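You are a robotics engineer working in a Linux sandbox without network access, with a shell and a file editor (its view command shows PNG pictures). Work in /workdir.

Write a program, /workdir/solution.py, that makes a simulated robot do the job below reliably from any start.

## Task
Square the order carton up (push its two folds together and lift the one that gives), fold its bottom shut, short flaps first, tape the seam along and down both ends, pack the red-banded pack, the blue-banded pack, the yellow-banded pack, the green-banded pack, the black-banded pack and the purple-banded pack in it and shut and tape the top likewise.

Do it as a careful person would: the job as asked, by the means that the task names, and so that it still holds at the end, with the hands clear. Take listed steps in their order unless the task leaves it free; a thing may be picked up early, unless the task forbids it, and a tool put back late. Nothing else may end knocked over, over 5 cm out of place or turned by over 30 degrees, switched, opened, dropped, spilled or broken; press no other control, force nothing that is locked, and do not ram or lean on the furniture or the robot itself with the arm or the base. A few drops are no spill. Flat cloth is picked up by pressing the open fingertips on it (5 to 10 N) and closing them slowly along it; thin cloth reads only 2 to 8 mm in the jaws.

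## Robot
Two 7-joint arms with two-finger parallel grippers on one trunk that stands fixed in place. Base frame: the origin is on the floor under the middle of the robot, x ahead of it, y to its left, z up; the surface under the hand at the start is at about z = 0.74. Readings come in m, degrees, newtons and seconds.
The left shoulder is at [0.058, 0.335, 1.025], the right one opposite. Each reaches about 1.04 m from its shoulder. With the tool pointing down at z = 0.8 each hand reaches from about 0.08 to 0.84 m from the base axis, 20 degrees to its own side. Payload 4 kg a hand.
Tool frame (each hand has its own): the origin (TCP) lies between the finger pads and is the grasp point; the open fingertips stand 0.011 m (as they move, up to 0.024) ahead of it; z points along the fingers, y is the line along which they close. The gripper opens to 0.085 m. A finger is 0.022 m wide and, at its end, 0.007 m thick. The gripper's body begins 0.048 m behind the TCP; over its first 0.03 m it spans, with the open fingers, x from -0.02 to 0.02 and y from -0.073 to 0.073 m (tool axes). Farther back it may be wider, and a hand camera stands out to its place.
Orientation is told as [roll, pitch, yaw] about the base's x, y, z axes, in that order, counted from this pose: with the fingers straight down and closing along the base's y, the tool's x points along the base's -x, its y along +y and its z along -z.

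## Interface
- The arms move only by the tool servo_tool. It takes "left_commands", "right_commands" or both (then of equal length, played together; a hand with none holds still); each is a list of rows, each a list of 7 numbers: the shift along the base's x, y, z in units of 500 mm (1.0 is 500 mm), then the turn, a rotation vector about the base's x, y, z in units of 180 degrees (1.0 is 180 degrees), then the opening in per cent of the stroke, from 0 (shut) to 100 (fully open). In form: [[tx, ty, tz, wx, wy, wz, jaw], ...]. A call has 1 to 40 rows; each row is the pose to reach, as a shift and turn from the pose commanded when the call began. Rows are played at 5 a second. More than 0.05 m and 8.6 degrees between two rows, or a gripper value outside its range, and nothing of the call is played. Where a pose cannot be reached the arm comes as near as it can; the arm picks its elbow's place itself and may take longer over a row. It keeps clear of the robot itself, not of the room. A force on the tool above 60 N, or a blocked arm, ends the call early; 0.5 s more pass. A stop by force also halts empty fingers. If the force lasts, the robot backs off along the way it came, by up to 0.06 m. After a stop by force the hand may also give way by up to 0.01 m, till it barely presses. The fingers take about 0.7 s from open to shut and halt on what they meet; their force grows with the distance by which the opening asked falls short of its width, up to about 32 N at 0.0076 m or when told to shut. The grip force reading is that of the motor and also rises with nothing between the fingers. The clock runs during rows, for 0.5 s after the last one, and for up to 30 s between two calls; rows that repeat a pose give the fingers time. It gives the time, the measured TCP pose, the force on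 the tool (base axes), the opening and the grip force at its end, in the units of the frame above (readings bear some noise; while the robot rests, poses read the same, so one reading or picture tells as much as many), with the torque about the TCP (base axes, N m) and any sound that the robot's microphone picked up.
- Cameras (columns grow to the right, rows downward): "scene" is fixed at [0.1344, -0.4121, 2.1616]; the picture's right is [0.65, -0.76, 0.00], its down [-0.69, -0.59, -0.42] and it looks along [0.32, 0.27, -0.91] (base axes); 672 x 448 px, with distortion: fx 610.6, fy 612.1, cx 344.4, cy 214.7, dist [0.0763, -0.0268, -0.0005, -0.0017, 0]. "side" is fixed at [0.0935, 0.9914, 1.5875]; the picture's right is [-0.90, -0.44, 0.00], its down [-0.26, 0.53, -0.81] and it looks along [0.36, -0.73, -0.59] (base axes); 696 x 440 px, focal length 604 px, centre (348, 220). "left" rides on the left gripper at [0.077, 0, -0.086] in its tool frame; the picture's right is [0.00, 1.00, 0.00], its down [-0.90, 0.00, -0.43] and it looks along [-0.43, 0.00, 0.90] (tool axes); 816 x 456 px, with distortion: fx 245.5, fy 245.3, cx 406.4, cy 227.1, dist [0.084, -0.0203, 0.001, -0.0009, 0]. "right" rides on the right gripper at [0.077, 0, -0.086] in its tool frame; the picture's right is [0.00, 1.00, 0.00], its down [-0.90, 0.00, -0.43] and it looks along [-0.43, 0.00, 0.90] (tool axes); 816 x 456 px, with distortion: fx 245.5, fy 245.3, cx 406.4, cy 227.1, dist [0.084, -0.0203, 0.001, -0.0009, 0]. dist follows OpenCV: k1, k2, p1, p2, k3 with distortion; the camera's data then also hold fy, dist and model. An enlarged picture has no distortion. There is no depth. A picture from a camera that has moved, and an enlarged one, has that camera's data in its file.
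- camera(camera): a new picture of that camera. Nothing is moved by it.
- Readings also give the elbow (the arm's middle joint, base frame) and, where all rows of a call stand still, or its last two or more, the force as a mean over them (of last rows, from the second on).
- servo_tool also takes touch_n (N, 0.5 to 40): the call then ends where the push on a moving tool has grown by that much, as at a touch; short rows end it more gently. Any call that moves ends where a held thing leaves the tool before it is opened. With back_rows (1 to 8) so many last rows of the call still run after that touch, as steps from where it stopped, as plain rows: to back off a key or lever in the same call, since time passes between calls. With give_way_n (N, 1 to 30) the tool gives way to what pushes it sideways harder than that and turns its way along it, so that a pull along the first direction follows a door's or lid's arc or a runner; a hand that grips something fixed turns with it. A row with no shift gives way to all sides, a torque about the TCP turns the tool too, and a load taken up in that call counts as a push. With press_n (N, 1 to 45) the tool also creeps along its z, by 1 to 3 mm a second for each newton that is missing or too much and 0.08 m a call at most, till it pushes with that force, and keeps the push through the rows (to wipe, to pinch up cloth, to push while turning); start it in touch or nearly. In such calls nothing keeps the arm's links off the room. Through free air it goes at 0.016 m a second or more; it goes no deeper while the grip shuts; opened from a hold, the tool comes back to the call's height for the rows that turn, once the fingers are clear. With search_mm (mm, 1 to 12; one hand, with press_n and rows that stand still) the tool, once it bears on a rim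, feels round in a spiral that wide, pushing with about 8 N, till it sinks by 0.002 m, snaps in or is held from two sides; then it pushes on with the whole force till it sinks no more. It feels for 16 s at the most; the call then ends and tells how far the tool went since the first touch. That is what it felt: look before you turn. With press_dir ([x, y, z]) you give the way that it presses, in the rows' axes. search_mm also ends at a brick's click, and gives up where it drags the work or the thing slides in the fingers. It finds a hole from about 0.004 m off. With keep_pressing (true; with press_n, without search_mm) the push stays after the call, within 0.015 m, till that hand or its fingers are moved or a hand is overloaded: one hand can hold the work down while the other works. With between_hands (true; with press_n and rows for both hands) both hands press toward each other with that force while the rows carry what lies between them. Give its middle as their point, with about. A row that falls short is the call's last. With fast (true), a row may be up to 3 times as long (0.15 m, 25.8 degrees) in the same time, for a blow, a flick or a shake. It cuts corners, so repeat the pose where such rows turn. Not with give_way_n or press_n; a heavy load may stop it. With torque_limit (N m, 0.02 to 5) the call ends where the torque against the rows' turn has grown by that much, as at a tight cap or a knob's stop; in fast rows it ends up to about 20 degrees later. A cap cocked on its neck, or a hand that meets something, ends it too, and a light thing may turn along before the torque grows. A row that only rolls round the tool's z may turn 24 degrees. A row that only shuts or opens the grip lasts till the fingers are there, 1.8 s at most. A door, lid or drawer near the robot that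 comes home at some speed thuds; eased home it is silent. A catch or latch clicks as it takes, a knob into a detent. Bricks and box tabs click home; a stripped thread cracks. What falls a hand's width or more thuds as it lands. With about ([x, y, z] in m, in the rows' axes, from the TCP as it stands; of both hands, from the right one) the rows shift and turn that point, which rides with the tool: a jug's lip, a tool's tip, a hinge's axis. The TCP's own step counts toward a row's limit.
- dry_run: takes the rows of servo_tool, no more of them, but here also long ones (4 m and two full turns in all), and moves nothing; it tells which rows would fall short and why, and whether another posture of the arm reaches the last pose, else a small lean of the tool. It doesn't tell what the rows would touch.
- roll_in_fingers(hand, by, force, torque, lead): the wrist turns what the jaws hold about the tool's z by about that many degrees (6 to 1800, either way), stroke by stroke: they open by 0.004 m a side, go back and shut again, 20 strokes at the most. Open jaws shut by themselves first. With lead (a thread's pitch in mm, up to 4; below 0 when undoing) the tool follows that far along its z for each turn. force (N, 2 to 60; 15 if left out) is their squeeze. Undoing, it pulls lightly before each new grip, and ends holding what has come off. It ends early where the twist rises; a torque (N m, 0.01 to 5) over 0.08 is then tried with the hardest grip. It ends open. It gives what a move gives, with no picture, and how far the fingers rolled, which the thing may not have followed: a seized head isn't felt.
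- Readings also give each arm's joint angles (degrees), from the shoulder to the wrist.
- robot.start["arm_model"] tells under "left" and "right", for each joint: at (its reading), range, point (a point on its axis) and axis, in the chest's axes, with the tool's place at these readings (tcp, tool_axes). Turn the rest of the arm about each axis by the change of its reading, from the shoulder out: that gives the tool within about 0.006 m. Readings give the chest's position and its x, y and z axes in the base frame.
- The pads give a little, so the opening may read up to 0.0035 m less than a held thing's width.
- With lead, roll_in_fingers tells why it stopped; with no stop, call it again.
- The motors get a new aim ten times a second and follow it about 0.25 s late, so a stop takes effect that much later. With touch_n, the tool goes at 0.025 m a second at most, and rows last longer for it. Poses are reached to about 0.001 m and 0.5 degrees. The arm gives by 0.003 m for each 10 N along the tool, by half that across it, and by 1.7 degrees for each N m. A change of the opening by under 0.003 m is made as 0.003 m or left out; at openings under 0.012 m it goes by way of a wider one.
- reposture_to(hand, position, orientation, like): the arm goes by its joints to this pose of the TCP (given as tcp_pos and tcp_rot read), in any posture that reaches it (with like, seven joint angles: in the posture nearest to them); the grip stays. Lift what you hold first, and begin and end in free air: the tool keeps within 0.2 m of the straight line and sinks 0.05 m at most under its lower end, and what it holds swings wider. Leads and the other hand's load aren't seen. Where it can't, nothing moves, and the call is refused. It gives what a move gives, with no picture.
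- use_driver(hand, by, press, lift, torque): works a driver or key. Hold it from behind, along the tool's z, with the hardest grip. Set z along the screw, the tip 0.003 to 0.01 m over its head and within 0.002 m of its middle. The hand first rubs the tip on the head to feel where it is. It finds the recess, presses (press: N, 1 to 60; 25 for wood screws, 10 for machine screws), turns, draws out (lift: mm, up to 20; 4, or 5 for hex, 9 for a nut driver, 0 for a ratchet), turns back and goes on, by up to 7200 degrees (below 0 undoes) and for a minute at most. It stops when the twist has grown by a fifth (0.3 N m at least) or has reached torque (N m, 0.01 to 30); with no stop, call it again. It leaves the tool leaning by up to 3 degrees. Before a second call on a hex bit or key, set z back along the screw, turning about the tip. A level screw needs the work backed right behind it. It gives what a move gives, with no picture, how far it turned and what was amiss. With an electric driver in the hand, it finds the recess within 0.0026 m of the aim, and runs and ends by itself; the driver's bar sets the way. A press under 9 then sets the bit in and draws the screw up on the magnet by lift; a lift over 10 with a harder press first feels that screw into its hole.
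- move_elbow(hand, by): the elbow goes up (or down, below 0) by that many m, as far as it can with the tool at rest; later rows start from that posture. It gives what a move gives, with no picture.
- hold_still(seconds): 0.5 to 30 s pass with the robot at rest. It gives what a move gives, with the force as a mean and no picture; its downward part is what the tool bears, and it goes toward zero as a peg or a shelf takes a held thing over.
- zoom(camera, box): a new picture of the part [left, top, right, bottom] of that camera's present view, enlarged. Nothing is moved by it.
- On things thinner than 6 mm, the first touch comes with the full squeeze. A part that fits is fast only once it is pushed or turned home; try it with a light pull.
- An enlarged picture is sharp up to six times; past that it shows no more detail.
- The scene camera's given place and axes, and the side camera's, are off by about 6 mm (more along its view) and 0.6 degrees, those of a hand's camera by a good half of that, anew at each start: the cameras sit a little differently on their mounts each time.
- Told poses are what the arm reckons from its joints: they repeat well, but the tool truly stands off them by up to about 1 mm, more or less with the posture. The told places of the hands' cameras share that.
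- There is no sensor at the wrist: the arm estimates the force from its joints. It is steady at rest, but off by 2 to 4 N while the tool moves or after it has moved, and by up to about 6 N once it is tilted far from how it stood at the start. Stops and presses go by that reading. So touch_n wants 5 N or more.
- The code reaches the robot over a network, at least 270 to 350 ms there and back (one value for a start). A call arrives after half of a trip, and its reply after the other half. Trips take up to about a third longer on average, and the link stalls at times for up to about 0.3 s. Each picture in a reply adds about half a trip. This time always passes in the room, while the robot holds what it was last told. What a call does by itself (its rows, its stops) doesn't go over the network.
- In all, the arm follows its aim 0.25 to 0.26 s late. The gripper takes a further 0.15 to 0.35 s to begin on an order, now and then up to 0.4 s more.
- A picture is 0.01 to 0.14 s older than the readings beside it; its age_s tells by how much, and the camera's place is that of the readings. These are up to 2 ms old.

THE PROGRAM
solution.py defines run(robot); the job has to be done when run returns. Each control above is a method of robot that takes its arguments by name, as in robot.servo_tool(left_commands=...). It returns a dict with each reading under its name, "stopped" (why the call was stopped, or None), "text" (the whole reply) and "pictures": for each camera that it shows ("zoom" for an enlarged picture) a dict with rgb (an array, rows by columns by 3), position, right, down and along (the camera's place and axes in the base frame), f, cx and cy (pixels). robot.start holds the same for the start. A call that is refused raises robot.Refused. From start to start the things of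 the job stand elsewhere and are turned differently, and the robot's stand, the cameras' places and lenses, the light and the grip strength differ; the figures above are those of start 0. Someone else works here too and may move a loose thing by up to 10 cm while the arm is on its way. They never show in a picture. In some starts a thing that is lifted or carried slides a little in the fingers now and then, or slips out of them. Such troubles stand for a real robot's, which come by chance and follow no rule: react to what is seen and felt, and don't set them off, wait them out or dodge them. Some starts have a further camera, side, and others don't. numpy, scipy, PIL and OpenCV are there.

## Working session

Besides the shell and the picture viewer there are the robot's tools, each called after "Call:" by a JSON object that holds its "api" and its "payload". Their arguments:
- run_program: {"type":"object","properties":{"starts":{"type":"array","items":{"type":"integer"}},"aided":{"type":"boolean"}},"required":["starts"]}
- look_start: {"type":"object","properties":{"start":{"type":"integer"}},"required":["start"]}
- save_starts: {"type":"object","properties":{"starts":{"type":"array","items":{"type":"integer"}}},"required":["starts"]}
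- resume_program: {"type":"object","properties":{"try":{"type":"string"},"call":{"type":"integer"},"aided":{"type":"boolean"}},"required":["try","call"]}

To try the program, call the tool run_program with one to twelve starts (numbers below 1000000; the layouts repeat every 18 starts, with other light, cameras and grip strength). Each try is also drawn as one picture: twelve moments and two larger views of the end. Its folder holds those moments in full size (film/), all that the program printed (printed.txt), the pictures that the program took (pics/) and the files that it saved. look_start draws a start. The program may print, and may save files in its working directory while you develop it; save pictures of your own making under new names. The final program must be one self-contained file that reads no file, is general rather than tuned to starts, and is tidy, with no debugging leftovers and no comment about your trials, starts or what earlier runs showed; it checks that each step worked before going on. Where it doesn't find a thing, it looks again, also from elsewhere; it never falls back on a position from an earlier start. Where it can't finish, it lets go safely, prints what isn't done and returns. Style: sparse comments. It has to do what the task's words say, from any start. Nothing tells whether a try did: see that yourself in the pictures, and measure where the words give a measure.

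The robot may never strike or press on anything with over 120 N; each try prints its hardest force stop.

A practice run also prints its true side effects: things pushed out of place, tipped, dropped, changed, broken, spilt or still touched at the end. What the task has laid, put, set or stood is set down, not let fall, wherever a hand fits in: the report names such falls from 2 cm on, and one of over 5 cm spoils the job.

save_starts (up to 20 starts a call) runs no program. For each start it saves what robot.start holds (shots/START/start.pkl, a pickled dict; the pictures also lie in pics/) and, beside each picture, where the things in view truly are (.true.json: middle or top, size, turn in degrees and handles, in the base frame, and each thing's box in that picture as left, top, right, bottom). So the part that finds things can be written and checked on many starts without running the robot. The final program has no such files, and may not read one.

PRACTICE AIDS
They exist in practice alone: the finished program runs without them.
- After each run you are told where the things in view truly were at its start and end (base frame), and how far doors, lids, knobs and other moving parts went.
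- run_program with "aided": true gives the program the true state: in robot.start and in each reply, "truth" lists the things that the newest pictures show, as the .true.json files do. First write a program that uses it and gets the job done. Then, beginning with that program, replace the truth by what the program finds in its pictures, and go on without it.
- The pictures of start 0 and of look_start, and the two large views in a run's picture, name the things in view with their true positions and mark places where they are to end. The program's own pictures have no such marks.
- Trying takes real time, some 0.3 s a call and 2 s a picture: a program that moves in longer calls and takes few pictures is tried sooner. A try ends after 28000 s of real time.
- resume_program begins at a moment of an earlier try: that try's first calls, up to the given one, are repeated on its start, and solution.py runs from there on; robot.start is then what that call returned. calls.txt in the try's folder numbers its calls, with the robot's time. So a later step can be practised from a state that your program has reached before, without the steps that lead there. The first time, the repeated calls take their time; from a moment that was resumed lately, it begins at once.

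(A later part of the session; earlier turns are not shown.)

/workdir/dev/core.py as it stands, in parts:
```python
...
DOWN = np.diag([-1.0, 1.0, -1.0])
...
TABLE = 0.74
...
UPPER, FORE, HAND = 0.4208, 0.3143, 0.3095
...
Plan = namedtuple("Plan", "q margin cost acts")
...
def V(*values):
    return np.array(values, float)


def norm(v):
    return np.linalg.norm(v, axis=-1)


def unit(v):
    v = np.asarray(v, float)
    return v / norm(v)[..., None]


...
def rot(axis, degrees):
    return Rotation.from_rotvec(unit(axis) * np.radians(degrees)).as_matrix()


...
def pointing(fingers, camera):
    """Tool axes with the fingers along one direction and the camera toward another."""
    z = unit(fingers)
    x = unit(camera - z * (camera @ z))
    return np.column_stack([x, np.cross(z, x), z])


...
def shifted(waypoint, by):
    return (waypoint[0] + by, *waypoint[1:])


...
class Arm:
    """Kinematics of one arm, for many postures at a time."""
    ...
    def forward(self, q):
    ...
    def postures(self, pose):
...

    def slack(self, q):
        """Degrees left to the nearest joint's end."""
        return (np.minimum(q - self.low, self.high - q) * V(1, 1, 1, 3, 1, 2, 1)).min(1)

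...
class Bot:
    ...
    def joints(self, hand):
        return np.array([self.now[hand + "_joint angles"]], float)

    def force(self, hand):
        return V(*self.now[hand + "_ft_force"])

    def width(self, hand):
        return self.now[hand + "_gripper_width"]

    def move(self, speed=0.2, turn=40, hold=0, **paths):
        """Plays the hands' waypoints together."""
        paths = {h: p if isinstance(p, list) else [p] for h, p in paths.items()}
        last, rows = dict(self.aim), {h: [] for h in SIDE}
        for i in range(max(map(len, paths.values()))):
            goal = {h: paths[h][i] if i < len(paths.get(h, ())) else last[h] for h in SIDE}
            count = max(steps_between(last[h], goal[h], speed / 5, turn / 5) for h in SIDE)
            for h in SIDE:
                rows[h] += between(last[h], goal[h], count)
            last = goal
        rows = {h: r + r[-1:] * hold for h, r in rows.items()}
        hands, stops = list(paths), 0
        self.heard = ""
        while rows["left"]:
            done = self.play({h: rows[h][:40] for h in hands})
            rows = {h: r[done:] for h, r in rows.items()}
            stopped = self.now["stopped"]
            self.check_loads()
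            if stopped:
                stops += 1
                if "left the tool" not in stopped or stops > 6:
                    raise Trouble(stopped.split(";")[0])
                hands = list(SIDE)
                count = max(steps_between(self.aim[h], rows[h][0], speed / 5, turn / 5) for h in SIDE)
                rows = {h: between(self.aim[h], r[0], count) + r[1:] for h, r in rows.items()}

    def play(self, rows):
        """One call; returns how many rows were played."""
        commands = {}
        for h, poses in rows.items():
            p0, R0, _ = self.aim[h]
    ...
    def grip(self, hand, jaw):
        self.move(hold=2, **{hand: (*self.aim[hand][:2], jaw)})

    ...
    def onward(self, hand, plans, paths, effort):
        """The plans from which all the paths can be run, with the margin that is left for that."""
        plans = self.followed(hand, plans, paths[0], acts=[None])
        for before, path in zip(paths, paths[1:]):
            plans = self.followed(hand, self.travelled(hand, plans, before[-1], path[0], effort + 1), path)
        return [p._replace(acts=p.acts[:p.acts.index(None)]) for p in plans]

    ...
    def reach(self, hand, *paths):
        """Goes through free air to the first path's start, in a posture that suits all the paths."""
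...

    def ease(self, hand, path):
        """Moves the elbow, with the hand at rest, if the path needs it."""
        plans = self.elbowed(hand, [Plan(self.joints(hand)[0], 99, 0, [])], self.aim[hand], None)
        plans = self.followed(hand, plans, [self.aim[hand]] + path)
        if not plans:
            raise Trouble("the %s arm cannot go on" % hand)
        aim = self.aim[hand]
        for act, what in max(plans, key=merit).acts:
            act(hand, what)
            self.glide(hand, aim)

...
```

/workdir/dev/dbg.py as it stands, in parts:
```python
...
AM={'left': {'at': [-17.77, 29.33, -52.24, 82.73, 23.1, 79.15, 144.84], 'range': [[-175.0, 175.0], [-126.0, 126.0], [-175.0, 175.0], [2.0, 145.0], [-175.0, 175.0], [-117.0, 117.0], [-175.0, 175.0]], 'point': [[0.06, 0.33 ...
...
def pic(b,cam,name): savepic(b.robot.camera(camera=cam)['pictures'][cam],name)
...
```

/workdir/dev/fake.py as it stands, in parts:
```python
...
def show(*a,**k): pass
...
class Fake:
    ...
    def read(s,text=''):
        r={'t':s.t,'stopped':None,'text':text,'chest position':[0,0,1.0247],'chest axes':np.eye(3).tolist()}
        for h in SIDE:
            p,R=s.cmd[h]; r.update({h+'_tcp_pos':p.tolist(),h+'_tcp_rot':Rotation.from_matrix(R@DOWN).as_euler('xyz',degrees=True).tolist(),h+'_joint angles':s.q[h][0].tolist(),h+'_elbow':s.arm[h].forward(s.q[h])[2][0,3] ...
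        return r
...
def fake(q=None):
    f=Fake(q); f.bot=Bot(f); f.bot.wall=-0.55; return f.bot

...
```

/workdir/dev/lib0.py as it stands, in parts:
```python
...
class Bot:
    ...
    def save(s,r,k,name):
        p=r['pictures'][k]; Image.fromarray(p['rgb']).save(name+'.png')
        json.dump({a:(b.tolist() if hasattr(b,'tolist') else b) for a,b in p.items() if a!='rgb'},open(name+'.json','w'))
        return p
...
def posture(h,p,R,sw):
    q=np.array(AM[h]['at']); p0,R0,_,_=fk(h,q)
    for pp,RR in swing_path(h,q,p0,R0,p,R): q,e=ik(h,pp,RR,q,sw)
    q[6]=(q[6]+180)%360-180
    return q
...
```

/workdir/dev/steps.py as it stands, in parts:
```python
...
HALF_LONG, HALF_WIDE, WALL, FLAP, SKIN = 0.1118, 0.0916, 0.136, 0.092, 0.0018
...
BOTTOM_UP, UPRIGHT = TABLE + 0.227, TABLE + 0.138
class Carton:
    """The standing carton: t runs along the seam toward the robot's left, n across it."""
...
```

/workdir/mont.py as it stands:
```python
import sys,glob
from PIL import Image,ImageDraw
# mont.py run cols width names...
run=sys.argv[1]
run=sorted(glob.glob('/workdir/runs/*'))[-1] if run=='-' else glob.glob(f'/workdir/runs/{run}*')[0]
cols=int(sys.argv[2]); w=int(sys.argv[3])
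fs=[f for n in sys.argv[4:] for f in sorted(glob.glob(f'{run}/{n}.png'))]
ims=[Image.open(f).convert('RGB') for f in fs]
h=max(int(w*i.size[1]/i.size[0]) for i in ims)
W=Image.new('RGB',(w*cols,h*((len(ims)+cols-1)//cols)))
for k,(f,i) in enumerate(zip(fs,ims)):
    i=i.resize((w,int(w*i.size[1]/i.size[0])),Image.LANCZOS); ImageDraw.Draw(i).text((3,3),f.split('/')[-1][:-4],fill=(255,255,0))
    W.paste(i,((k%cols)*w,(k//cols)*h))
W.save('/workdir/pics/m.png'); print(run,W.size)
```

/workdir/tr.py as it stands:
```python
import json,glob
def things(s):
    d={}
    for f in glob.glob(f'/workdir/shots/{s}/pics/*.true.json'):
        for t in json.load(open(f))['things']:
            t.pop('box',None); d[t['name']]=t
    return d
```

```bash
cd /workdir; python3 - <<'E'
import re
s=open('dev/core.py').read()
s=s.replace('''    def move(self, speed=0.2, turn=40, hold=0, **paths):
        """Plays the hands' waypoints together."""''','''    def move(self, speed=0.2, turn=40, hold=0, touch=None, **paths):
        """Plays the hands' waypoints together; returns whether a touch ended them."""''')
s=s.replace('''            done = self.play({h: rows[h][:40] for h in hands})''','''            done = self.play({h: rows[h][:40] for h in hands}, touch)''')
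s=s.replace('''            if stopped:
                stops += 1
''','''            if stopped and "as much as was asked" in stopped:
                return True
            if stopped:
                stops += 1
''')
s=s.replace('''r[0], count) + r[1:] for h, r in rows.items()}

    def play(self, rows):
        """One call; returns how many rows were played."""
        commands = {}''','''r[0], count) + r[1:] for h, r in rows.items()}
        return False

    def play(self, rows, touch):
        """One call; returns how many rows were played."""
        commands = {"touch_n": touch} if touch else {}''')
s=s.replace('''    def ease(self, hand, path):''','''    def comfort(self, hand, *paths):
        """The margin with which the paths can be run from the best posture."""
        plans = [Plan(q, 99, 0, []) for q in self.arm[hand].postures(paths[0][0])]
        return max([min(p.margin, 25) for p in self.onward(hand, plans, paths, 1)], default=0)

    def ease(self, hand, path):''')
open('dev/core.py','w').write(s)
open('dev/steps.py','a').write('''

# Packs: three lie along the seam on the floor, three across them.
PACK_RADIUS, PACK_HALF, FLOOR = 0.0255, 0.0845, TABLE + 0.0075
PACK_IN_HAND = V(0.0135, 0, 0.008)


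def pack_grasp(middle, axis, jaw, tilt=0.0, up=0.0):
    """The camera looks along the axis; tilt turns the hand about it."""
    R = rot(axis, tilt) @ pointing(-Z, axis)
    return middle + up * Z - R @ PACK_IN_HAND, R, jaw


def stowing(c, slot, sign):
    """Paths that lower a pack into its slot, and that roll it to the wall and leave."""
    layer, side = slot // 3, (1, -1, 0)[slot % 3]
    axis, across, half = (sign * c.n, c.t, HALF_LONG) if layer else (sign * c.t, c.n, HALF_WIDE)
    lean = side * np.sign(np.cross(Z, across) @ -axis)
    rest = V(*c.top[:2], FLOOR + (1 + 2 * layer) * PACK_RADIUS)
    clear = c.top[2] + FLAP + PACK_RADIUS - rest[2]

    def pose(out, up, tilt, jaw, skew=0.0):
        return pack_grasp(rest + side * out * across, rot(Z, skew) @ axis, jaw, lean * tilt, up)

    drop, wall = half - 0.064, half - SKIN - 2 * PACK_RADIUS - 0.007
    skew = 35 * layer
    lower = [pose(0, clear + 0.04, 0, 0, skew), pose(0, clear - 0.035, 0, 0, skew), pose(0, clear - 0.05, 0, 0),
             pose(drop, 0.05, 10, 0), pose(drop, 0.002 if side else 0.005, 10, 0)]
    leave = [pose(drop, 0.002 if side else 0.005, 10, 68), pose(drop - 0.008, 0.048, 10, 68)]
    if side:
        leave += [pose(drop - 0.046, 0.052, 0, 0), pose(drop - 0.046, 0.008, 0, 0), pose(wall, 0.008, 8, 0), pose(wall - 0.012, 0.012, 6, 0)]
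    return lower, leave, pose(0, clear + 0.04, 0, leave[-1][2])


def stow(bot, c, slot, hand, middle, axis):
    def paths(signs):
        grasp = [pack_grasp(middle, signs[0] * axis, 82, up=up) for up in (0.1, 0, 0.1, 0.27)]
        lower, leave, out = stowing(c, slot, signs[1])
        return grasp, lower + leave + [out]

    signs = max(((1, 1), (1, -1), (-1, 1), (-1, -1)), key=lambda s: bot.comfort(hand, *paths(s)))
    grasp, inside = paths(signs)
    lower, leave, out = stowing(c, slot, signs[1])
    bot.reach(hand, grasp, inside)
    bot.move(0.1, **{hand: grasp[1]})
    bot.grip(hand, 0)
    show(bot, 'grip %s' % (signs,), [hand])
    bot.load[hand] = [(x + PACK_IN_HAND[0], 0, PACK_IN_HAND[2], 0.03) for x in (-0.06, 0, 0.06)]
    bot.move(0.15, **{hand: grasp[2:]})
    bot.reach(hand, inside)
    pic(bot, hand, 'over%d' % slot)
    bot.move(0.08, **{hand: lower[:-1]})
    show(bot, 'in', [hand])
    bot.move(0.04, **{hand: lower[-1]})
    show(bot, 'down', [hand])
    bot.load[hand] = []
    bot.grip(hand, leave[0][2])
    bot.move(0.06, **{hand: leave[:3]})
    if leave[3:]:
        bot.move(0.04, **{hand: leave[3:5]})
        show(bot, 'push', [hand])
    bot.move(0.12, **{hand: leave[5:] + [out]})
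    pic(bot, hand, 'after%d' % slot)
''')
E
cat > dev/e5.py <<'E'
COL='red blue yellow green black purple'.split()
def exp(b):
    c=Carton((0.598,0.010),48.5,UPRIGHT); b.things=[c]
    P=[(0.457,0.276),(0.542,0.276),(0.627,0.276),(0.712,0.276),(0.515,-0.51),(0.725,-0.51)]; b.wall=-0.64
    for i in range(6):
        h='left' if i<4 else 'right'
        if i==4: b.reach('left',(V(0.45,0.35,1.05),DOWN,100))
        stow(b,c,i,h,V(*P[i],0.7655),Y if i<4 else X)
        if hasattr(b.robot,'truth'):
            T=b.robot.truth; print('  ',T['order carton inside']['top'],[(k[:3],*[int(1000*v) for v in (V(*T[k+'-banded pack']['centre'])-c.top)@np.array([c.t,c.n,Z]).T+V(0,0,0.138)],T[k+'-banded pack']['yaw']) for k in COL[:i+1]])
E
time dev/off dev/e5.py "resumed('043',163)" v
```

```text
l stow:199 + -80:11 -70:14 -60:20 -50:28 -40:36 -30:36 -20:35 -10:35 0:35 10:35 20:35 30:31 40:23 50:16 60:12 70:9 80:6 - -80:11 -70:14 -60:20 -50:28 -40:22 -30:14 -20:7 -10:1 10:1 20:8 30:16 40:24 50:32 60:36 70:32 80:19
     -> [ 14  25   6 110  -4  45 -96] [ 15  13   7  91  -2  75 -98]
l stow:205 + -80:3 -70:5 -60:8 -50:13 -40:19 -30:25 -20:31 -10:34 0:34 9:34 19:34 29:34 39:33 49:29 60:24 70:18 80:11 - -80:3 -70:5 -60:8 -50:13 -40:19 -30:17 -20:10 -10:0 49:0 59:3 69:5 80:7
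     -> [ 24  47 -20  38  14  97   5] [ 24  47 -20  38  14  97   5]
l stow:199 + -80:17 -70:22 -60:27 -50:34 -40:36 -30:36 -20:36 -10:35 0:35 10:35 20:36 30:36 40:35 50:30 60:25 70:22 80:17 - -80:17 -70:22 -60:27 -50:33 -40:26 -30:19 -20:11 -10:3 10:2 20:11 30:19 40:27 50:35 60:36 70:28 80:17
     -> [ 14  34   9  93  -6  53 -92] [ 14  25  10  75  -4  80 -94]
l stow:205 + -80:7 -70:11 -60:15 -50:20 -40:26 -30:32 -20:34 -10:34 0:34 9:34 19:34 29:34 39:33 49:29 60:24 70:18 80:10 - -80:7 -70:11 -60:15 -50:20 -40:20 -30:17 -20:13 -10:5 49:0 59:3 69:5 80:7
     -> [ 25  47 -18  38  13  97   6] [ 25  47 -18  38  13  97   6]
l stow:199 + -80:11 -70:20 -60:28 -50:35 -40:35 -30:35 -20:35 -10:35 0:35 10:35 20:35 30:35 40:35 50:35 60:30 70:23 80:14 - -80:11 -70:20 -60:28 -50:35 -40:30 -30:22 -20:13 -10:5 10:3 20:12 30:21 40:29 50:35 60:30 70:23 80:14
     -> [ 11  44   9  74  -7  63 -92] [ 11  38  10  54  -6  89 -93]
l stow:205 + -80:6 -70:9 -60:13 -50:18 -40:24 -30:31 -20:34 -10:34 0:34 9:34 19:34 29:34 39:33 49:29 60:24 70:18 80:11 - -80:6 -70:9 -60:13 -50:18 -40:20 -30:17 -20:13 -10:5 9:0 49:0 59:3 69:5 80:7
     -> [ 25  47 -17  38  12  97   6] [ 25  47 -17  38  12  97   6]
l stow:199 + -80:1 -70:4 -60:6 -50:8 -40:10 -30:12 -20:13 -10:14 0:14 10:14 20:13 30:12 40:11 50:10 60:8 70:7 80:5 - -80:1 -70:4 -60:6 -50:8 -40:10 -30:11 -20:13 -10:6 10:3 20:12 30:12 40:11 50:10 60:8 70:7 80:5
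     -> [ -5  58 -25  48  21  78  77] [  1  59 -24  12  22 110  84]
l stow:205 + -79:5 -69:11 -60:16 -50:20 -40:24 -30:27 -20:30 -10:31 -1:32 9:32 19:31 29:29 39:26 49:23 59:19 69:14 79:9 - -79:5 -70:11 -60:16 -50:20 -40:24 -30:15 -20:7 9:1 19:10 29:19 39:26 49:23 59:19 69:14 79:9
     -> [  32   50    0   29    0  101 -115] [ 30  48  -8  33   6  99 -82]
l exp:7 + -80:22 -69:34 -59:39 -49:37 -39:30 -30:22 -20:15 -10:6 20:8 30:16 40:23 50:30 60:36 70:36 80:24 - -80:22 -70:34 -60:34 -50:29 -40:23 -30:16 -20:9 -10:2 10:2 20:10 30:18 40:25 50:31 60:37 70:36 80:24
     -> [-49  24 -67  91  22  80 160] [-49  24 -67  91  22  80 160]
r stow:199 + -30:26 -20:36 -10:35 0:35 10:35 20:36 30:36 40:36 50:36 60:36 70:29 80:17 - -10:2 10:3 20:11 30:18 40:26 50:33 60:36 70:29 80:17
     -> [-12  33  16  96 -11  53  32] [-10  24  19  78  -8  80  29]
r stow:205 + -79:10 -69:15 -59:20 -49:24 -39:28 -29:31 -19:33 -9:33 1:33 11:33 21:30 30:24 40:19 50:14 60:10 70:7 79:4 - -19:1 11:5 21:14 30:22 40:19 50:14 60:10 70:7 79:4
     -> [ 30  49  -5  31   4 100  51] [32 48  2 34 -2 99 17]
r stow:199 +  - 
TROUBLE the right arm finds no clear way at stow:199: 39 36 36 -229 | {'A': (-4, 8)} of 24 then -243 | {'A': (2, 18), 'slack': (-183, 64, [-29, 68, -55, 38, 49, 88, 359])} of 64 then -260
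{'arms': (115, 'stow:215'), 'hands': (81, 'stow:207'), 'y': (-580, 'stow:204'), 'lim': (14, 'stow:204'), 'mast': (253, 'stow:213')} [] 168
real	0m23.242s
user	0m23.179s
sys	0m0.125s
```

```bash
cd /workdir; python3 - <<'E'
s=open('dev/core.py').read()
s=s.replace('''    def slack(self, q):''','''    def drawn_in(self, pose, most=0.69):
        """The pose, shifted level toward the shoulder as far as the arm needs."""
        line = pose[0] - HAND * pose[1][:, 2] - self.points[1]
        excess = norm(line[:2]) - np.sqrt(most ** 2 - line[2] ** 2)
        return shifted(pose, -max(excess, 0) * unit(line * V(1, 1, 0)))

    def slack(self, q):''')
open('dev/core.py','w').write(s)
s=open('dev/steps.py').read()
s=s.replace('''        grasp = [pack_grasp(middle, signs[0] * axis, 82, up=up) for up in (0.1, 0, 0.1, 0.27)]
''','''        grasp = [pack_grasp(middle, signs[0] * axis, jaw, up=up) for jaw, up in ((82, 0.1), (82, 0), (0, 0.08), (0, 0.27))]
        grasp[-1] = bot.arm[hand].drawn_in(grasp[-1])
''')
open('dev/steps.py','w').write(s)
E
time dev/off dev/e5.py "resumed('043',163)"; ./mk2 < dev/e5.py
```

```text
{'arms': (115, 'stow:216'), 'hands': (81, 'stow:208'), 'y': (-580, 'stow:205'), 'lim': (23, 'stow:218'), 'mast': (224, 'exp:7')} ['l:exp:7'] 194
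real	0m21.774s
user	0m21.896s
sys	0m0.031s
```

Call:
{"api": "resume_program", "payload": {"try": "043", "call": 163, "aided": true}}

```text
refused: try: one of 032_start0, 033_start0, 034_start0, 035_start36, 036_start36, 037_start0, 038_start0, 039_start0, 040_start0, 041_start0, 042_start0, 043_start0
```

Call:
{"api": "resume_program", "payload": {"try": "043_start0", "call": 163, "aided": true}}

```text
start 0: the program ran to its end; ended at 479 s after 46 calls; force stops 1, the hardest at 66 N; side effects: order carton back top is still touched; order pack is still touched; picture: runs/044_start0/film.png
truly, at the start (base frame, m): order carton middle [0.595, 0.02, 0.742], turned -90.0 degrees; red-banded pack middle [0.457, 0.276, 0.765], turned 0.0 degrees; order carton inside top [0.533, 0.02, 0.833], turned -90.0 degrees; blue-banded pack middle [0.542, 0.276, 0.765], turned 0.0 degrees; yellow-banded pack middle [0.627, 0.276, 0.765], turned 0.0 degrees; green-banded pack middle [0.712, 0.276, 0.765], turned 0.0 degrees; black-banded pack middle [0.515, -0.51, 0.765], turned 90.0 degrees; purple-banded pack middle [0.725, -0.51, 0.765], turned 90.0 degrees; order carton back bottom flap middle [0.481, -0.16, 0.752], turned to 0.0 degrees (shut 90.0, open 0.0); order carton back wall middle [0.595, -0.16, 0.752], turned to 178.0 degrees (shut 90.0, open 0.0); red tape gun middle [0.594, -0.374, 0.769], turned 0.0 degrees; order carton left bottom flap middle [0.485, 0.04, 0.749], turned to 0.0 degrees (shut 90.0, open 0.0); order carton left wall middle [0.595, 0.04, 0.749], turned to 2.0 degrees (shut 90.0, open 0.0); order carton front bottom flap middle [0.481, 0.02, 0.742], turned to 0.0 degrees (shut 90.0, open 0.0); order carton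 back top flap middle [0.709, -0.16, 0.752], turned to 0.0 degrees (shut 90.0, open 0.0); order carton left top flap middle [0.705, 0.04, 0.749], turned to 0.0 degrees (shut 90.0, open 0.0)
truly, at the end (base frame, m): order carton middle [0.485, -0.184, 0.81], turned 147.0 degrees; red-banded pack middle [0.569, -0.052, 0.771], turned -113.0 degrees; order carton inside top [0.535, -0.107, 0.748], turned 147.0 degrees; blue-banded pack middle [0.503, -0.155, 0.771], turned -112.0 degrees; yellow-banded pack middle [0.538, -0.105, 0.771], turned -109.0 degrees; green-banded pack middle [0.554, 0.028, 0.829], turned -117.0 degrees; black-banded pack middle [0.515, -0.51, 0.765], turned 90.0 degrees; purple-banded pack middle [0.725, -0.51, 0.765], turned 90.0 degrees; order carton back top flap middle [0.581, -0.029, 0.924], turned to 1.8 degrees (shut 90.0, open 0.0); order carton back wall middle [0.582, -0.028, 0.81], turned to 91.6 degrees (shut 90.0, open 0.0); order carton left top flap middle [0.627, -0.167, 0.92], turned to 0.0 degrees (shut 90.0, open 0.0); order carton right top flap middle [0.44, -0.045, 0.92], turned to 0.2 degrees (shut 90.0, open 0.0); order carton right wall middle [0.44, -0.044, 0.81], turned to 88.4 degrees (shut 90.0, open 0.0); order carton back bottom flap middle [0.556, -0.066, 0.742], turned to 89.9 degrees (shut 90.0, open 0.0); order carton right bottom flap middle [0.478, -0.069, 0.746], turned to 89.7 degrees (shut 90.0, open 0.0); order carton front top flap middle [0.484, -0.184, 0.924], turned to -0.2 degrees (shut 90.0, open 0.0)
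truly, parts that move: order carton back bottom flap turns from 90 (shut) to 0 (open) degrees: 0 at the start, 0 to 90.1 on the way, 89.9 at the end; order carton back wall turns from 90 (shut) to 0 (open) degrees: 178 at the start, 91.6 to 178 on the way, 91.6 at the end; order carton left bottom flap turns from 90 (shut) to 0 (open) degrees: 0 at the start, 0 to 89.9 on the way, 89.7 at the end; order carton left wall turns from 90 (shut) to 0 (open) degrees: 2 at the start, 2 to 88.4 on the way, 88.4 at the end; order carton front bottom flap turns from 90 (shut) to 0 (open) degrees: 0 at the start, 0 to 90.1 on the way, 90 at the end; order carton back top flap turns from 90 (shut) to 0 (open) degrees: 0 at the start, 0 to 1.9 on the way, 1.8 at the end; order carton left top flap turns from 90 (shut) to 0 (open) degrees: 0 at the start, 0 to 0 on the way, 0 at the end; order carton right bottom flap turns from 90 (shut) to 0 (open) degrees: 89.9 at the start, 89.7 to 89.9 on the way, 89.7 at the end
grip (1, -1) #3 | l [457 262 773] F[ 2.5 -3.4 -0.7] w49
in #7 | l [606  38 830] F[ 3.  -3.8 -0.4] w49
down #8 | l [605  38 782] F[ 2.7 -3.5  0.2] w49
push #11 | l [609  42 789] F[ 0.1 -3.5 -1.7] w0
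   [0.601, 0.016, 0.748] [('red', 0, 68, 31, -127.0)]
grip (1, -1) #16 | l [542 262 773] F[0.2 0.2 2.3] w49
in #20 | l [571  -1 830] F[ 0.7 -0.6  0.2] w49
down #21 | l [571  -1 784] F[0.9 0.  1.2] w49
push #24 | l [568  -5 788] F[ 2.6  0.2 -0.9] w0
   [0.592, 0.008, 0.748] [('red', 2, 56, 31, -126.0), ('blu', 2, -69, 31, -119.0)]
grip (1, -1) #29 | l [627 262 774] F[ 2.9 -0.8 -1.1] w50
in #33 | l [588  18 830] F[ 0.7 -1.3 -0.7] w50
down #34 | l [588  18 786] F[ 1.8 -2.2  1.2] w50
   [0.596, 0.012, 0.748] [('red', 4, 65, 31, -122.0), ('blu', 4, -58, 31, -120.0), ('yel', 0, 2, 31, -117.0)]
grip (1, 1) #41 | l [712 262 773] F[ 0.6 -1.5 -0.9] w50
in #45 | l [556  29 888] F[ 3.6 -3.5 10.6] w42
  #46 servo ['stopped in row 6 (left hand): the force on the tool passed its limit at 66 N (the readings are from after the stop); the commanded']
TROUBLE stopped in row 6 (left hand): the force on the tool passed its limit at 66 N (the readings are from after the stop) [('exp', 744), ('stow', 653), ('move', 246)]
```

```bash
cd /workdir; python3 mont.py - 2 700 over0 after0 after2 over3
```

```text
/workdir/runs/044_start0 (1400, 782)
```

View /workdir/pics/m.png

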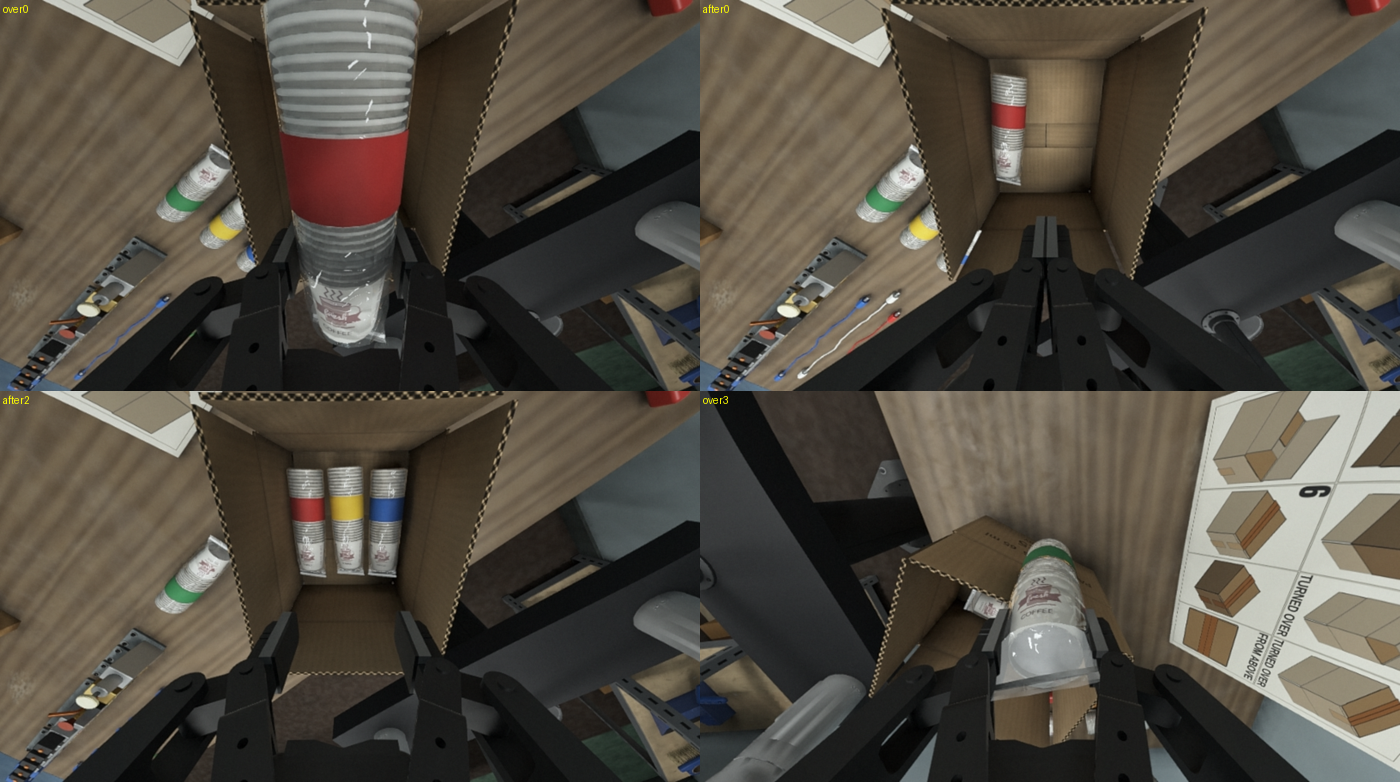

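```bash
cd /workdir; tail -12 runs/044*/calls.txt | cut -c1-160; ls runs/044*/film; python3 - <<'E'
exec(open('dev/fake.py').read())
L=json.load(open('runs/044_start0/joints.json'))
A=Arm(AM['left'],V(0,0,1.0247),np.eye(3))
for i,q in enumerate(L[-11:]):
    p,R,_,_=A.forward(np.array([q['left']])); print(len(L)-10+i,np.round(q['left']),p[0].round(3),R[0][:,0].round(2))
E
python3 mont.py - 2 600 'film/*1[01]*' 'film/*09*'
```

```text
198 447.5 s servo_tool
199 449.4 s servo_tool
200 452.1 s servo_tool
201 452.5 s camera
202 461.5 s servo_tool
203 463.6 s servo_tool
204 465.8 s servo_tool
205 468.7 s servo_tool
206 471.3 s servo_tool
207 471.8 s camera
208 476.4 s servo_tool
209 478.4 s servo_tool
00_265s.png
01_280s.png
02_298s.png
03_317s.png
04_336s.png
05_337s.png
06_376s.png
07_398s.png
08_425s.png
09_449s.png
10_476s.png
11_479s.png
36 [ 23.  54. -16.  64.  14.  64.   2.] [0.588 0.019 0.828] [ 0.75 -0.66  0.  ]
37 [ 25.  46. -16.  38.  12.  96.   6.] [0.588 0.02  1.042] [ 0.75 -0.66  0.  ]
38 [ 25.  46. -16.  38.  12.  96.   6.] [0.588 0.02  1.042] [ 0.75 -0.66  0.  ]
39 [  8.  56.   7.  47.  -6.  77. -93.] [0.713 0.263 0.874] [-0.  1.  0.]
40 [  9.  62.   7.  53.  -7.  65. -92.] [0.712 0.261 0.773] [-0.  1.  0.]
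41 [  9.  62.   7.  53.  -7.  65. -92.] [0.713 0.262 0.774] [-0.    1.    0.01]
42 [  9.  44.   9.  42.  -6.  94. -93.] [0.662 0.268 1.044] [0. 1. 0.]
43 [  34.   50.    8.   30.   -6.  101. -113.] [ 0.597 -0.003  1.043] [ 0.11  0.99 -0.  ]
44 [  34.   50.    8.   30.   -6.  101. -113.] [ 0.597 -0.003  1.043] [ 0.11  0.99 -0.  ]
45 [ 32.  52.   0.  55.   1.  82. -81.] [0.557 0.029 0.888] [ 0.66  0.75 -0.  ]
46 [ 31.  50.  -1.  59.   0.  77. -79.] [0.559 0.024 0.885] [ 0.67  0.74 -0.03]
/workdir/runs/044_start0 (1200, 750)
```

```bash
cd /workdir; ls runs/044*/pics | tail -30; python3 - <<'E'
import json,glob
for f in sorted(glob.glob('runs/044_start0/pics/*true.json'))[-6:]:
    d=json.load(open(f)); print(f[-24:],d['time_s'],[(t['name'][:14],t.get('centre',t.get('top')),t.get('tilt')) for t in d['things'] if t['name'] in('order carton inside','green-banded pack')])
E
```

```text
216_scene.json
216_scene.png
223_left.json
223_left.png
230_left.json
230_left.png
238_left.json
238_left.png
245_left.json
245_left.png
252_left.json
252_left.png
259_left.json
259_left.png
265_left.json
265_left.png
```

View /workdir/pics/m.png

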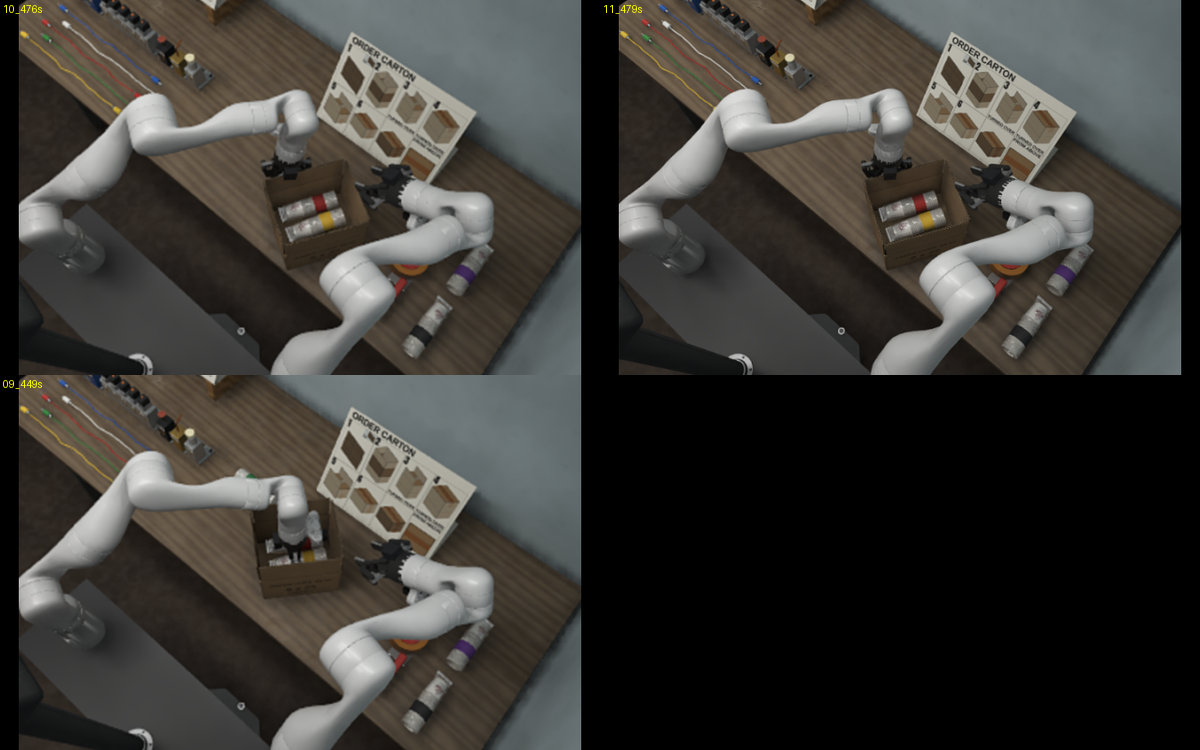

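```bash
cd /workdir; cat > dev/e6.py <<'E'
def exp(b):
    def gs(tag):
        pic(b,'left',tag); g=b.robot.truth['green-banded pack']; p,R=b.pose('left'); print(tag,R.T@(V(*g['centre'])-p),g['tilt'],g['foot_top_z'],b.width('left'),b.now['left_gripper_force'],b.force('left'),b.robot.truth.get('order carton inside',{}).get('top'))
    gs('a0'); R=b.aim['left'][1]
    for i,p in enumerate([(0.712,0.262,0.853),(0.687,0.265,0.95),(0.662,0.268,1.044),(0.63,0.13,1.044),(0.597,0,1.044)]):
        b.move(0.15,left=(V(*p),R,0)); gs('a%d'%(i+1))
E
./mk2 < dev/e6.py
```

```text
(no output)
```

Call:
{"api": "resume_program", "payload": {"try": "044_start0", "call": 204, "aided": true}}

```text
start 0: the program ran to its end; ended at 480 s after 11 calls; force stops 0; side effects: order pack is still touched; picture: runs/045_start0/film.png
truly, at the start (base frame, m): order carton middle [0.595, 0.02, 0.742], turned -90.0 degrees; red-banded pack middle [0.457, 0.276, 0.765], turned 0.0 degrees; order carton inside top [0.533, 0.02, 0.833], turned -90.0 degrees; blue-banded pack middle [0.542, 0.276, 0.765], turned 0.0 degrees; yellow-banded pack middle [0.627, 0.276, 0.765], turned 0.0 degrees; green-banded pack middle [0.712, 0.276, 0.765], turned 0.0 degrees; black-banded pack middle [0.515, -0.51, 0.765], turned 90.0 degrees; purple-banded pack middle [0.725, -0.51, 0.765], turned 90.0 degrees; order carton back bottom flap middle [0.481, -0.16, 0.752], turned to 0.0 degrees (shut 90.0, open 0.0); order carton back wall middle [0.595, -0.16, 0.752], turned to 178.0 degrees (shut 90.0, open 0.0); red tape gun middle [0.594, -0.374, 0.769], turned 0.0 degrees; order carton left bottom flap middle [0.485, 0.04, 0.749], turned to 0.0 degrees (shut 90.0, open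 0.0); order carton left wall middle [0.595, 0.04, 0.749], turned to 2.0 degrees (shut 90.0, open 0.0); order carton front bottom flap middle [0.481, 0.02, 0.742], turned to 0.0 degrees (shut 90.0, open 0.0); order carton back top flap middle [0.709, -0.16, 0.752], turned to 0.0 degrees (shut 90.0, open 0.0); order carton left top flap middle [0.705, 0.04, 0.749], turned to 0.0 degrees (shut 90.0, open 0.0)
truly, at the end (base frame, m): order carton middle [0.532, -0.053, 0.81], turned 136.0 degrees; red-banded pack middle [0.634, 0.056, 0.771], turned -122.0 degrees; blue-banded pack middle [0.552, -0.032, 0.771], turned -123.0 degrees; yellow-banded pack middle [0.598, 0.014, 0.771], turned -120.0 degrees; green-banded pack middle [0.597, 0.014, 1.035], turned 0.0 degrees; black-banded pack middle [0.515, -0.51, 0.765], turned 90.0 degrees; purple-banded pack middle [0.725, -0.51, 0.765], turned 90.0 degrees; order carton front top flap middle [0.532, -0.053, 0.924], turned to -0.2 degrees (shut 90.0, open 0.0); order carton back top flap middle [0.655, 0.082, 0.924], turned to 1.3 degrees (shut 90.0, open 0.0); order carton left top flap middle [0.674, -0.062, 0.92], turned to 0.0 degrees (shut 90.0, open 0.0); order carton right top flap middle [0.513, 0.092, 0.92], turned to 0.2 degrees (shut 90.0, open 0.0); order carton left wall middle [0.674, -0.062, 0.81], turned to 88.4 degrees (shut 90.0, open 0.0); order carton back wall middle [0.655, 0.083, 0.81], turned to 91.6 degrees (shut 90.0, open 0.0); order carton right wall middle [0.513, 0.092, 0.81], turned to 88.4 degrees (shut 90.0, open 0.0); order carton left bottom flap middle [0.641, -0.032, 0.746], turned to 89.7 degrees (shut 90.0, open 0.0); order carton front bottom flap middle [0.563, -0.02, 0.742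], turned to 90.0 degrees (shut 90.0, open 0.0)
truly, parts that move: order carton back bottom flap turns from 90 (shut) to 0 (open) degrees: 0 at the start, 0 to 90 on the way, 89.9 at the end; order carton back wall turns from 90 (shut) to 0 (open) degrees: 178 at the start, 91.6 to 178 on the way, 91.6 at the end; order carton left bottom flap turns from 90 (shut) to 0 (open) degrees: 0 at the start, 0 to 89.7 on the way, 89.7 at the end; order carton left wall turns from 90 (shut) to 0 (open) degrees: 2 at the start, 2 to 88.4 on the way, 88.4 at the end; order carton front bottom flap turns from 90 (shut) to 0 (open) degrees: 0 at the start, 0 to 90 on the way, 90 at the end; order carton back top flap turns from 90 (shut) to 0 (open) degrees: 0 at the start, 0 to 1.4 on the way, 1.3 at the end; order carton left top flap turns from 90 (shut) to 0 (open) degrees: 0 at the start, 0 to 0 on the way, 0 at the end; order carton right top flap turns from 90 (shut) to 0 (open) degrees: 0.2 at the start, 0.2 to 0.2 on the way, 0.2 at the end
a0 [ 0.0138 -0.0006  0.0087] 90 [0.733, 0.796] 0.0497 31.7 [ 1.4 -1.7  1.6] [0.595, 0.013, 0.748]
a1 [0.0144 0.     0.0091] 90 [0.812, 0.876] 0.0497 32.1 [ 1.2 -1.5 -0.4] [0.595, 0.013, 0.748]
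a2 [0.0144 0.     0.0081] 90 [0.909, 0.973] 0.0497 31.4 [ 1.4 -1.7 -1.3] [0.595, 0.013, 0.748]
a3 [0.0136 0.0003 0.0087] 90 [1.003, 1.067] 0.0497 31.7 [ 1.   0.3 -1.7] [0.595, 0.013, 0.748]
a4 [0.0136 0.0001 0.0093] 90 [1.003, 1.066] 0.0497 31.8 [ 0.7 -1.1  1.3] [0.595, 0.013, 0.748]
a5 [0.0138 0.     0.0086] 90 [1.003, 1.067] 0.0497 31.7 [ 1.8 -1.9 -0.2] [0.595, 0.013, 0.748]
```

```bash
cd /workdir; sed -i 's/for i in range(6):/for i in range(3,6):/; s/Carton((0.598,0.010),48.5/Carton((0.594,0.0145),46.5/' dev/e5.py; ./mk2 < dev/e5.py
```

```text
(no output)
```

Call:
{"api": "resume_program", "payload": {"try": "044_start0", "call": 201, "aided": true}}

```text
start 0: the program ran to its end; ended at 567 s after 40 calls; force stops 0; side effects: none; picture: runs/046_start0/film.png
truly, at the start (base frame, m): order carton middle [0.595, 0.02, 0.742], turned -90.0 degrees; red-banded pack middle [0.457, 0.276, 0.765], turned 0.0 degrees; order carton inside top [0.533, 0.02, 0.833], turned -90.0 degrees; blue-banded pack middle [0.542, 0.276, 0.765], turned 0.0 degrees; yellow-banded pack middle [0.627, 0.276, 0.765], turned 0.0 degrees; green-banded pack middle [0.712, 0.276, 0.765], turned 0.0 degrees; black-banded pack middle [0.515, -0.51, 0.765], turned 90.0 degrees; purple-banded pack middle [0.725, -0.51, 0.765], turned 90.0 degrees; order carton back bottom flap middle [0.481, -0.16, 0.752], turned to 0.0 degrees (shut 90.0, open 0.0); order carton back wall middle [0.595, -0.16, 0.752], turned to 178.0 degrees (shut 90.0, open 0.0); red tape gun middle [0.594, -0.374, 0.769], turned 0.0 degrees; order carton left bottom flap middle [0.485, 0.04, 0.749], turned to 0.0 degrees (shut 90.0, open 0.0); order carton left wall middle [0.595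, 0.04, 0.749], turned to 2.0 degrees (shut 90.0, open 0.0); order carton front bottom flap middle [0.481, 0.02, 0.742], turned to 0.0 degrees (shut 90.0, open 0.0); order carton back top flap middle [0.709, -0.16, 0.752], turned to 0.0 degrees (shut 90.0, open 0.0); order carton left top flap middle [0.705, 0.04, 0.749], turned to 0.0 degrees (shut 90.0, open 0.0)
truly, at the end (base frame, m): order carton middle [0.538, -0.06, 0.81], turned 138.0 degrees; red-banded pack middle [0.638, 0.051, 0.771], turned -114.0 degrees; order carton inside top [0.599, 0.008, 0.748], turned 138.0 degrees; blue-banded pack middle [0.562, -0.038, 0.771], turned -124.0 degrees; yellow-banded pack middle [0.603, 0.007, 0.771], turned -115.0 degrees; green-banded pack middle [0.534, 0.067, 0.794], turned -39.0 degrees; black-banded pack middle [0.659, -0.045, 0.825], turned 131.0 degrees; purple-banded pack middle [0.594, 0.019, 0.82], turned 141.0 degrees; order carton front top flap middle [0.538, -0.06, 0.924], turned to -0.2 degrees (shut 90.0, open 0.0); order carton back top flap middle [0.656, 0.08, 0.924], turned to 0.3 degrees (shut 90.0, open 0.0); order carton right top flap middle [0.514, 0.084, 0.92], turned to 0.2 degrees (shut 90.0, open 0.0); order carton left top flap middle [0.681, -0.064, 0.92], turned to 0.0 degrees (shut 90.0, open 0.0); order carton back wall middle [0.657, 0.08, 0.81], turned to 91.6 degrees (shut 90.0, open 0.0); order carton right wall middle [0.514, 0.084, 0.81], turned to 88.4 degrees (shut 90.0, open 0.0); order carton left wall middle [0.681, -0.064, 0.81], turned to 88.4 degrees (shut 90.0, open 0.0); order carton front bottom flap middle [0.569, -0.026, 0.742], turned to 89.9 degrees (shut 90.0, open 0.0)
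truly, parts that move: order carton back bottom flap turns from 90 (shut) to 0 (open) degrees: 0 at the start, 0 to 90 on the way, 89.9 at the end; order carton back wall turns from 90 (shut) to 0 (open) degrees: 178 at the start, 91.6 to 178 on the way, 91.6 at the end; order carton left bottom flap turns from 90 (shut) to 0 (open) degrees: 0 at the start, 0 to 89.7 on the way, 89.7 at the end; order carton left wall turns from 90 (shut) to 0 (open) degrees: 2 at the start, 2 to 88.4 on the way, 88.4 at the end; order carton front bottom flap turns from 90 (shut) to 0 (open) degrees: 0 at the start, 0 to 90 on the way, 89.9 at the end; order carton back top flap turns from 90 (shut) to 0 (open) degrees: 0 at the start, 0 to 1.4 on the way, 0.3 at the end; order carton left top flap turns from 90 (shut) to 0 (open) degrees: 0 at the start, 0 to 0 on the way, 0 at the end; order carton right top flap turns from 90 (shut) to 0 (open) degrees: 0.2 at the start, 0.2 to 0.2 on the way, 0.2 at the end
grip (1, 1) #3 | l [713 262 774] F[ 0.7 -1.6  1.4] w50
in #7 | l [552  37 882] F[ 0.2 -2.3  1.9] w50
down #8 | l [552  37 834] F[ 0.1 -1.7 -0.6] w50
push #11 | l [549  40 840] F[ 2.1 -1.6  2.1] w0
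   [0.595, 0.013, 0.748] [('red', 0, 56, 31, -114.0), ('blu', -5, -59, 31, -118.0), ('yel', -5, 0, 31, -108.0), ('gre', 86, -2, 54, -39.0)]
  swing left [  50   22   74   94  -21   80 -153] off 1
grip (1, 1) #18 | r [ 502 -510  773] F[-0.4  0.1  0.7] w50
in #22 | r [619 -27 882] F[-0.2  0.5 -0.2] w50
down #23 | r [619 -27 833] F[-0.5  2.1  1.5] w50
push #26 | r [622 -31 839] F[-1.7  1.7  0.7] w0
   [0.599, 0.008, 0.748] [('red', -6, 56, 31, -115.0), ('blu', -12, -60, 32, -128.0), ('yel', -13, 0, 31, -119.0), ('gre', 79, -3, 56, -40.0), ('bla', -90, 0, 82, 134.0)]
grip (1, 1) #31 | r [ 712 -510  773] F[-1.8  0.9  1.8] w50
in #35 | r [585   5 881] F[-0.5 -0.2  0.8] w50
down #36 | r [585   4 836] F[ 0.3  0.2 -1.1] w50
   [0.599, 0.008, 0.748] [('red', -6, 56, 31, -114.0), ('blu', -12, -60, 31, -124.0), ('yel', -11, 0, 31, -115.0), ('gre', 79, -3, 54, -39.0), ('bla', -88, 1, 84, 131.0), ('pur', 3, 3, 79, 141.0)]
```

```bash
cd /workdir; python3 mont.py - 2 700 after3 after5
```

```text
/workdir/runs/046_start0 (1400, 391)
```

View /workdir/pics/m.png

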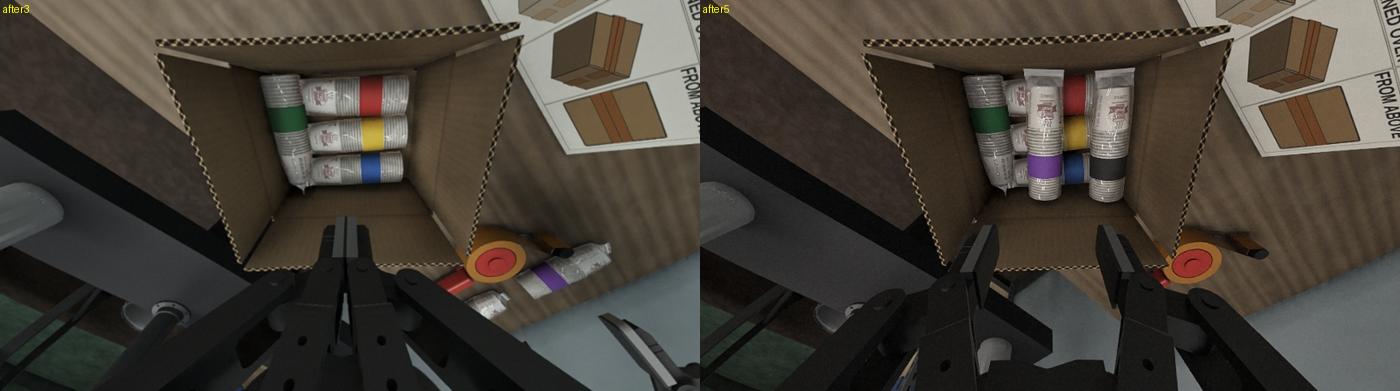

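```bash
cd /workdir
python3 - <<'E'
from PIL import Image
W=Image.new('RGB',(1632,912))
for k,(s,c) in enumerate([(5,'left'),(5,'right'),(14,'left'),(14,'right')]):
    W.paste(Image.open(f'shots/{s}/pics/000_{c}.png'),((k%2)*816,(k//2)*456))
W.save('pics/m.png')
from tr import things
import pickle
for s in range(18):
    T=things(s); d=pickle.load(open(f'shots/{s}/start.pkl','rb'))
    f=lambda t:'%.2f,%.2f,%d'%(*t['centre'][:2],t['yaw'])
    print(s,'C',f(T['order carton']),'G %.2f,%.2f,%d'%(*T['red tape gun']['handles'][0][:2],T['red tape gun']['yaw']),*[f(T[k+'-banded pack']) for k in 'red blue yellow green black purple'.split()],'side' in d['pictures'])
E
```

```text
0 C 0.59,0.02,-90 G 0.50,-0.39,0 0.46,0.28,0 0.54,0.28,0 0.63,0.28,0 0.71,0.28,0 0.52,-0.51,90 0.72,-0.51,90 True
1 C 0.49,0.07,-90 G 0.40,-0.34,0 0.36,0.33,0 0.44,0.33,0 0.53,0.33,0 0.61,0.33,0 0.41,-0.46,90 0.62,-0.46,90 True
2 C 0.59,0.07,-90 G 0.50,-0.34,0 0.46,0.33,0 0.54,0.33,0 0.63,0.33,0 0.71,0.33,0 0.51,-0.46,90 0.72,-0.46,90 True
3 C 0.66,0.04,-112 G 0.54,-0.36,-9 0.51,0.28,0 0.60,0.29,-1 0.68,0.28,0 0.77,0.28,-6 0.58,-0.55,87 0.85,-0.54,71 True
4 C 0.63,0.20,-75 G 0.54,-0.23,-4 0.45,0.39,6 0.54,0.43,0 0.63,0.43,0 0.76,0.44,-1 0.54,-0.40,92 0.78,-0.36,95 True
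5 C 0.61,0.18,-85 G 0.62,-0.24,-2 0.50,0.46,6 0.59,0.46,1 0.68,0.43,0 0.76,0.43,0 0.55,-0.37,91 0.75,-0.41,74 TrueTraceback (most recent call last):
  File "<stdin>", line 11, in <module>
KeyError: 'red tape gun'
```

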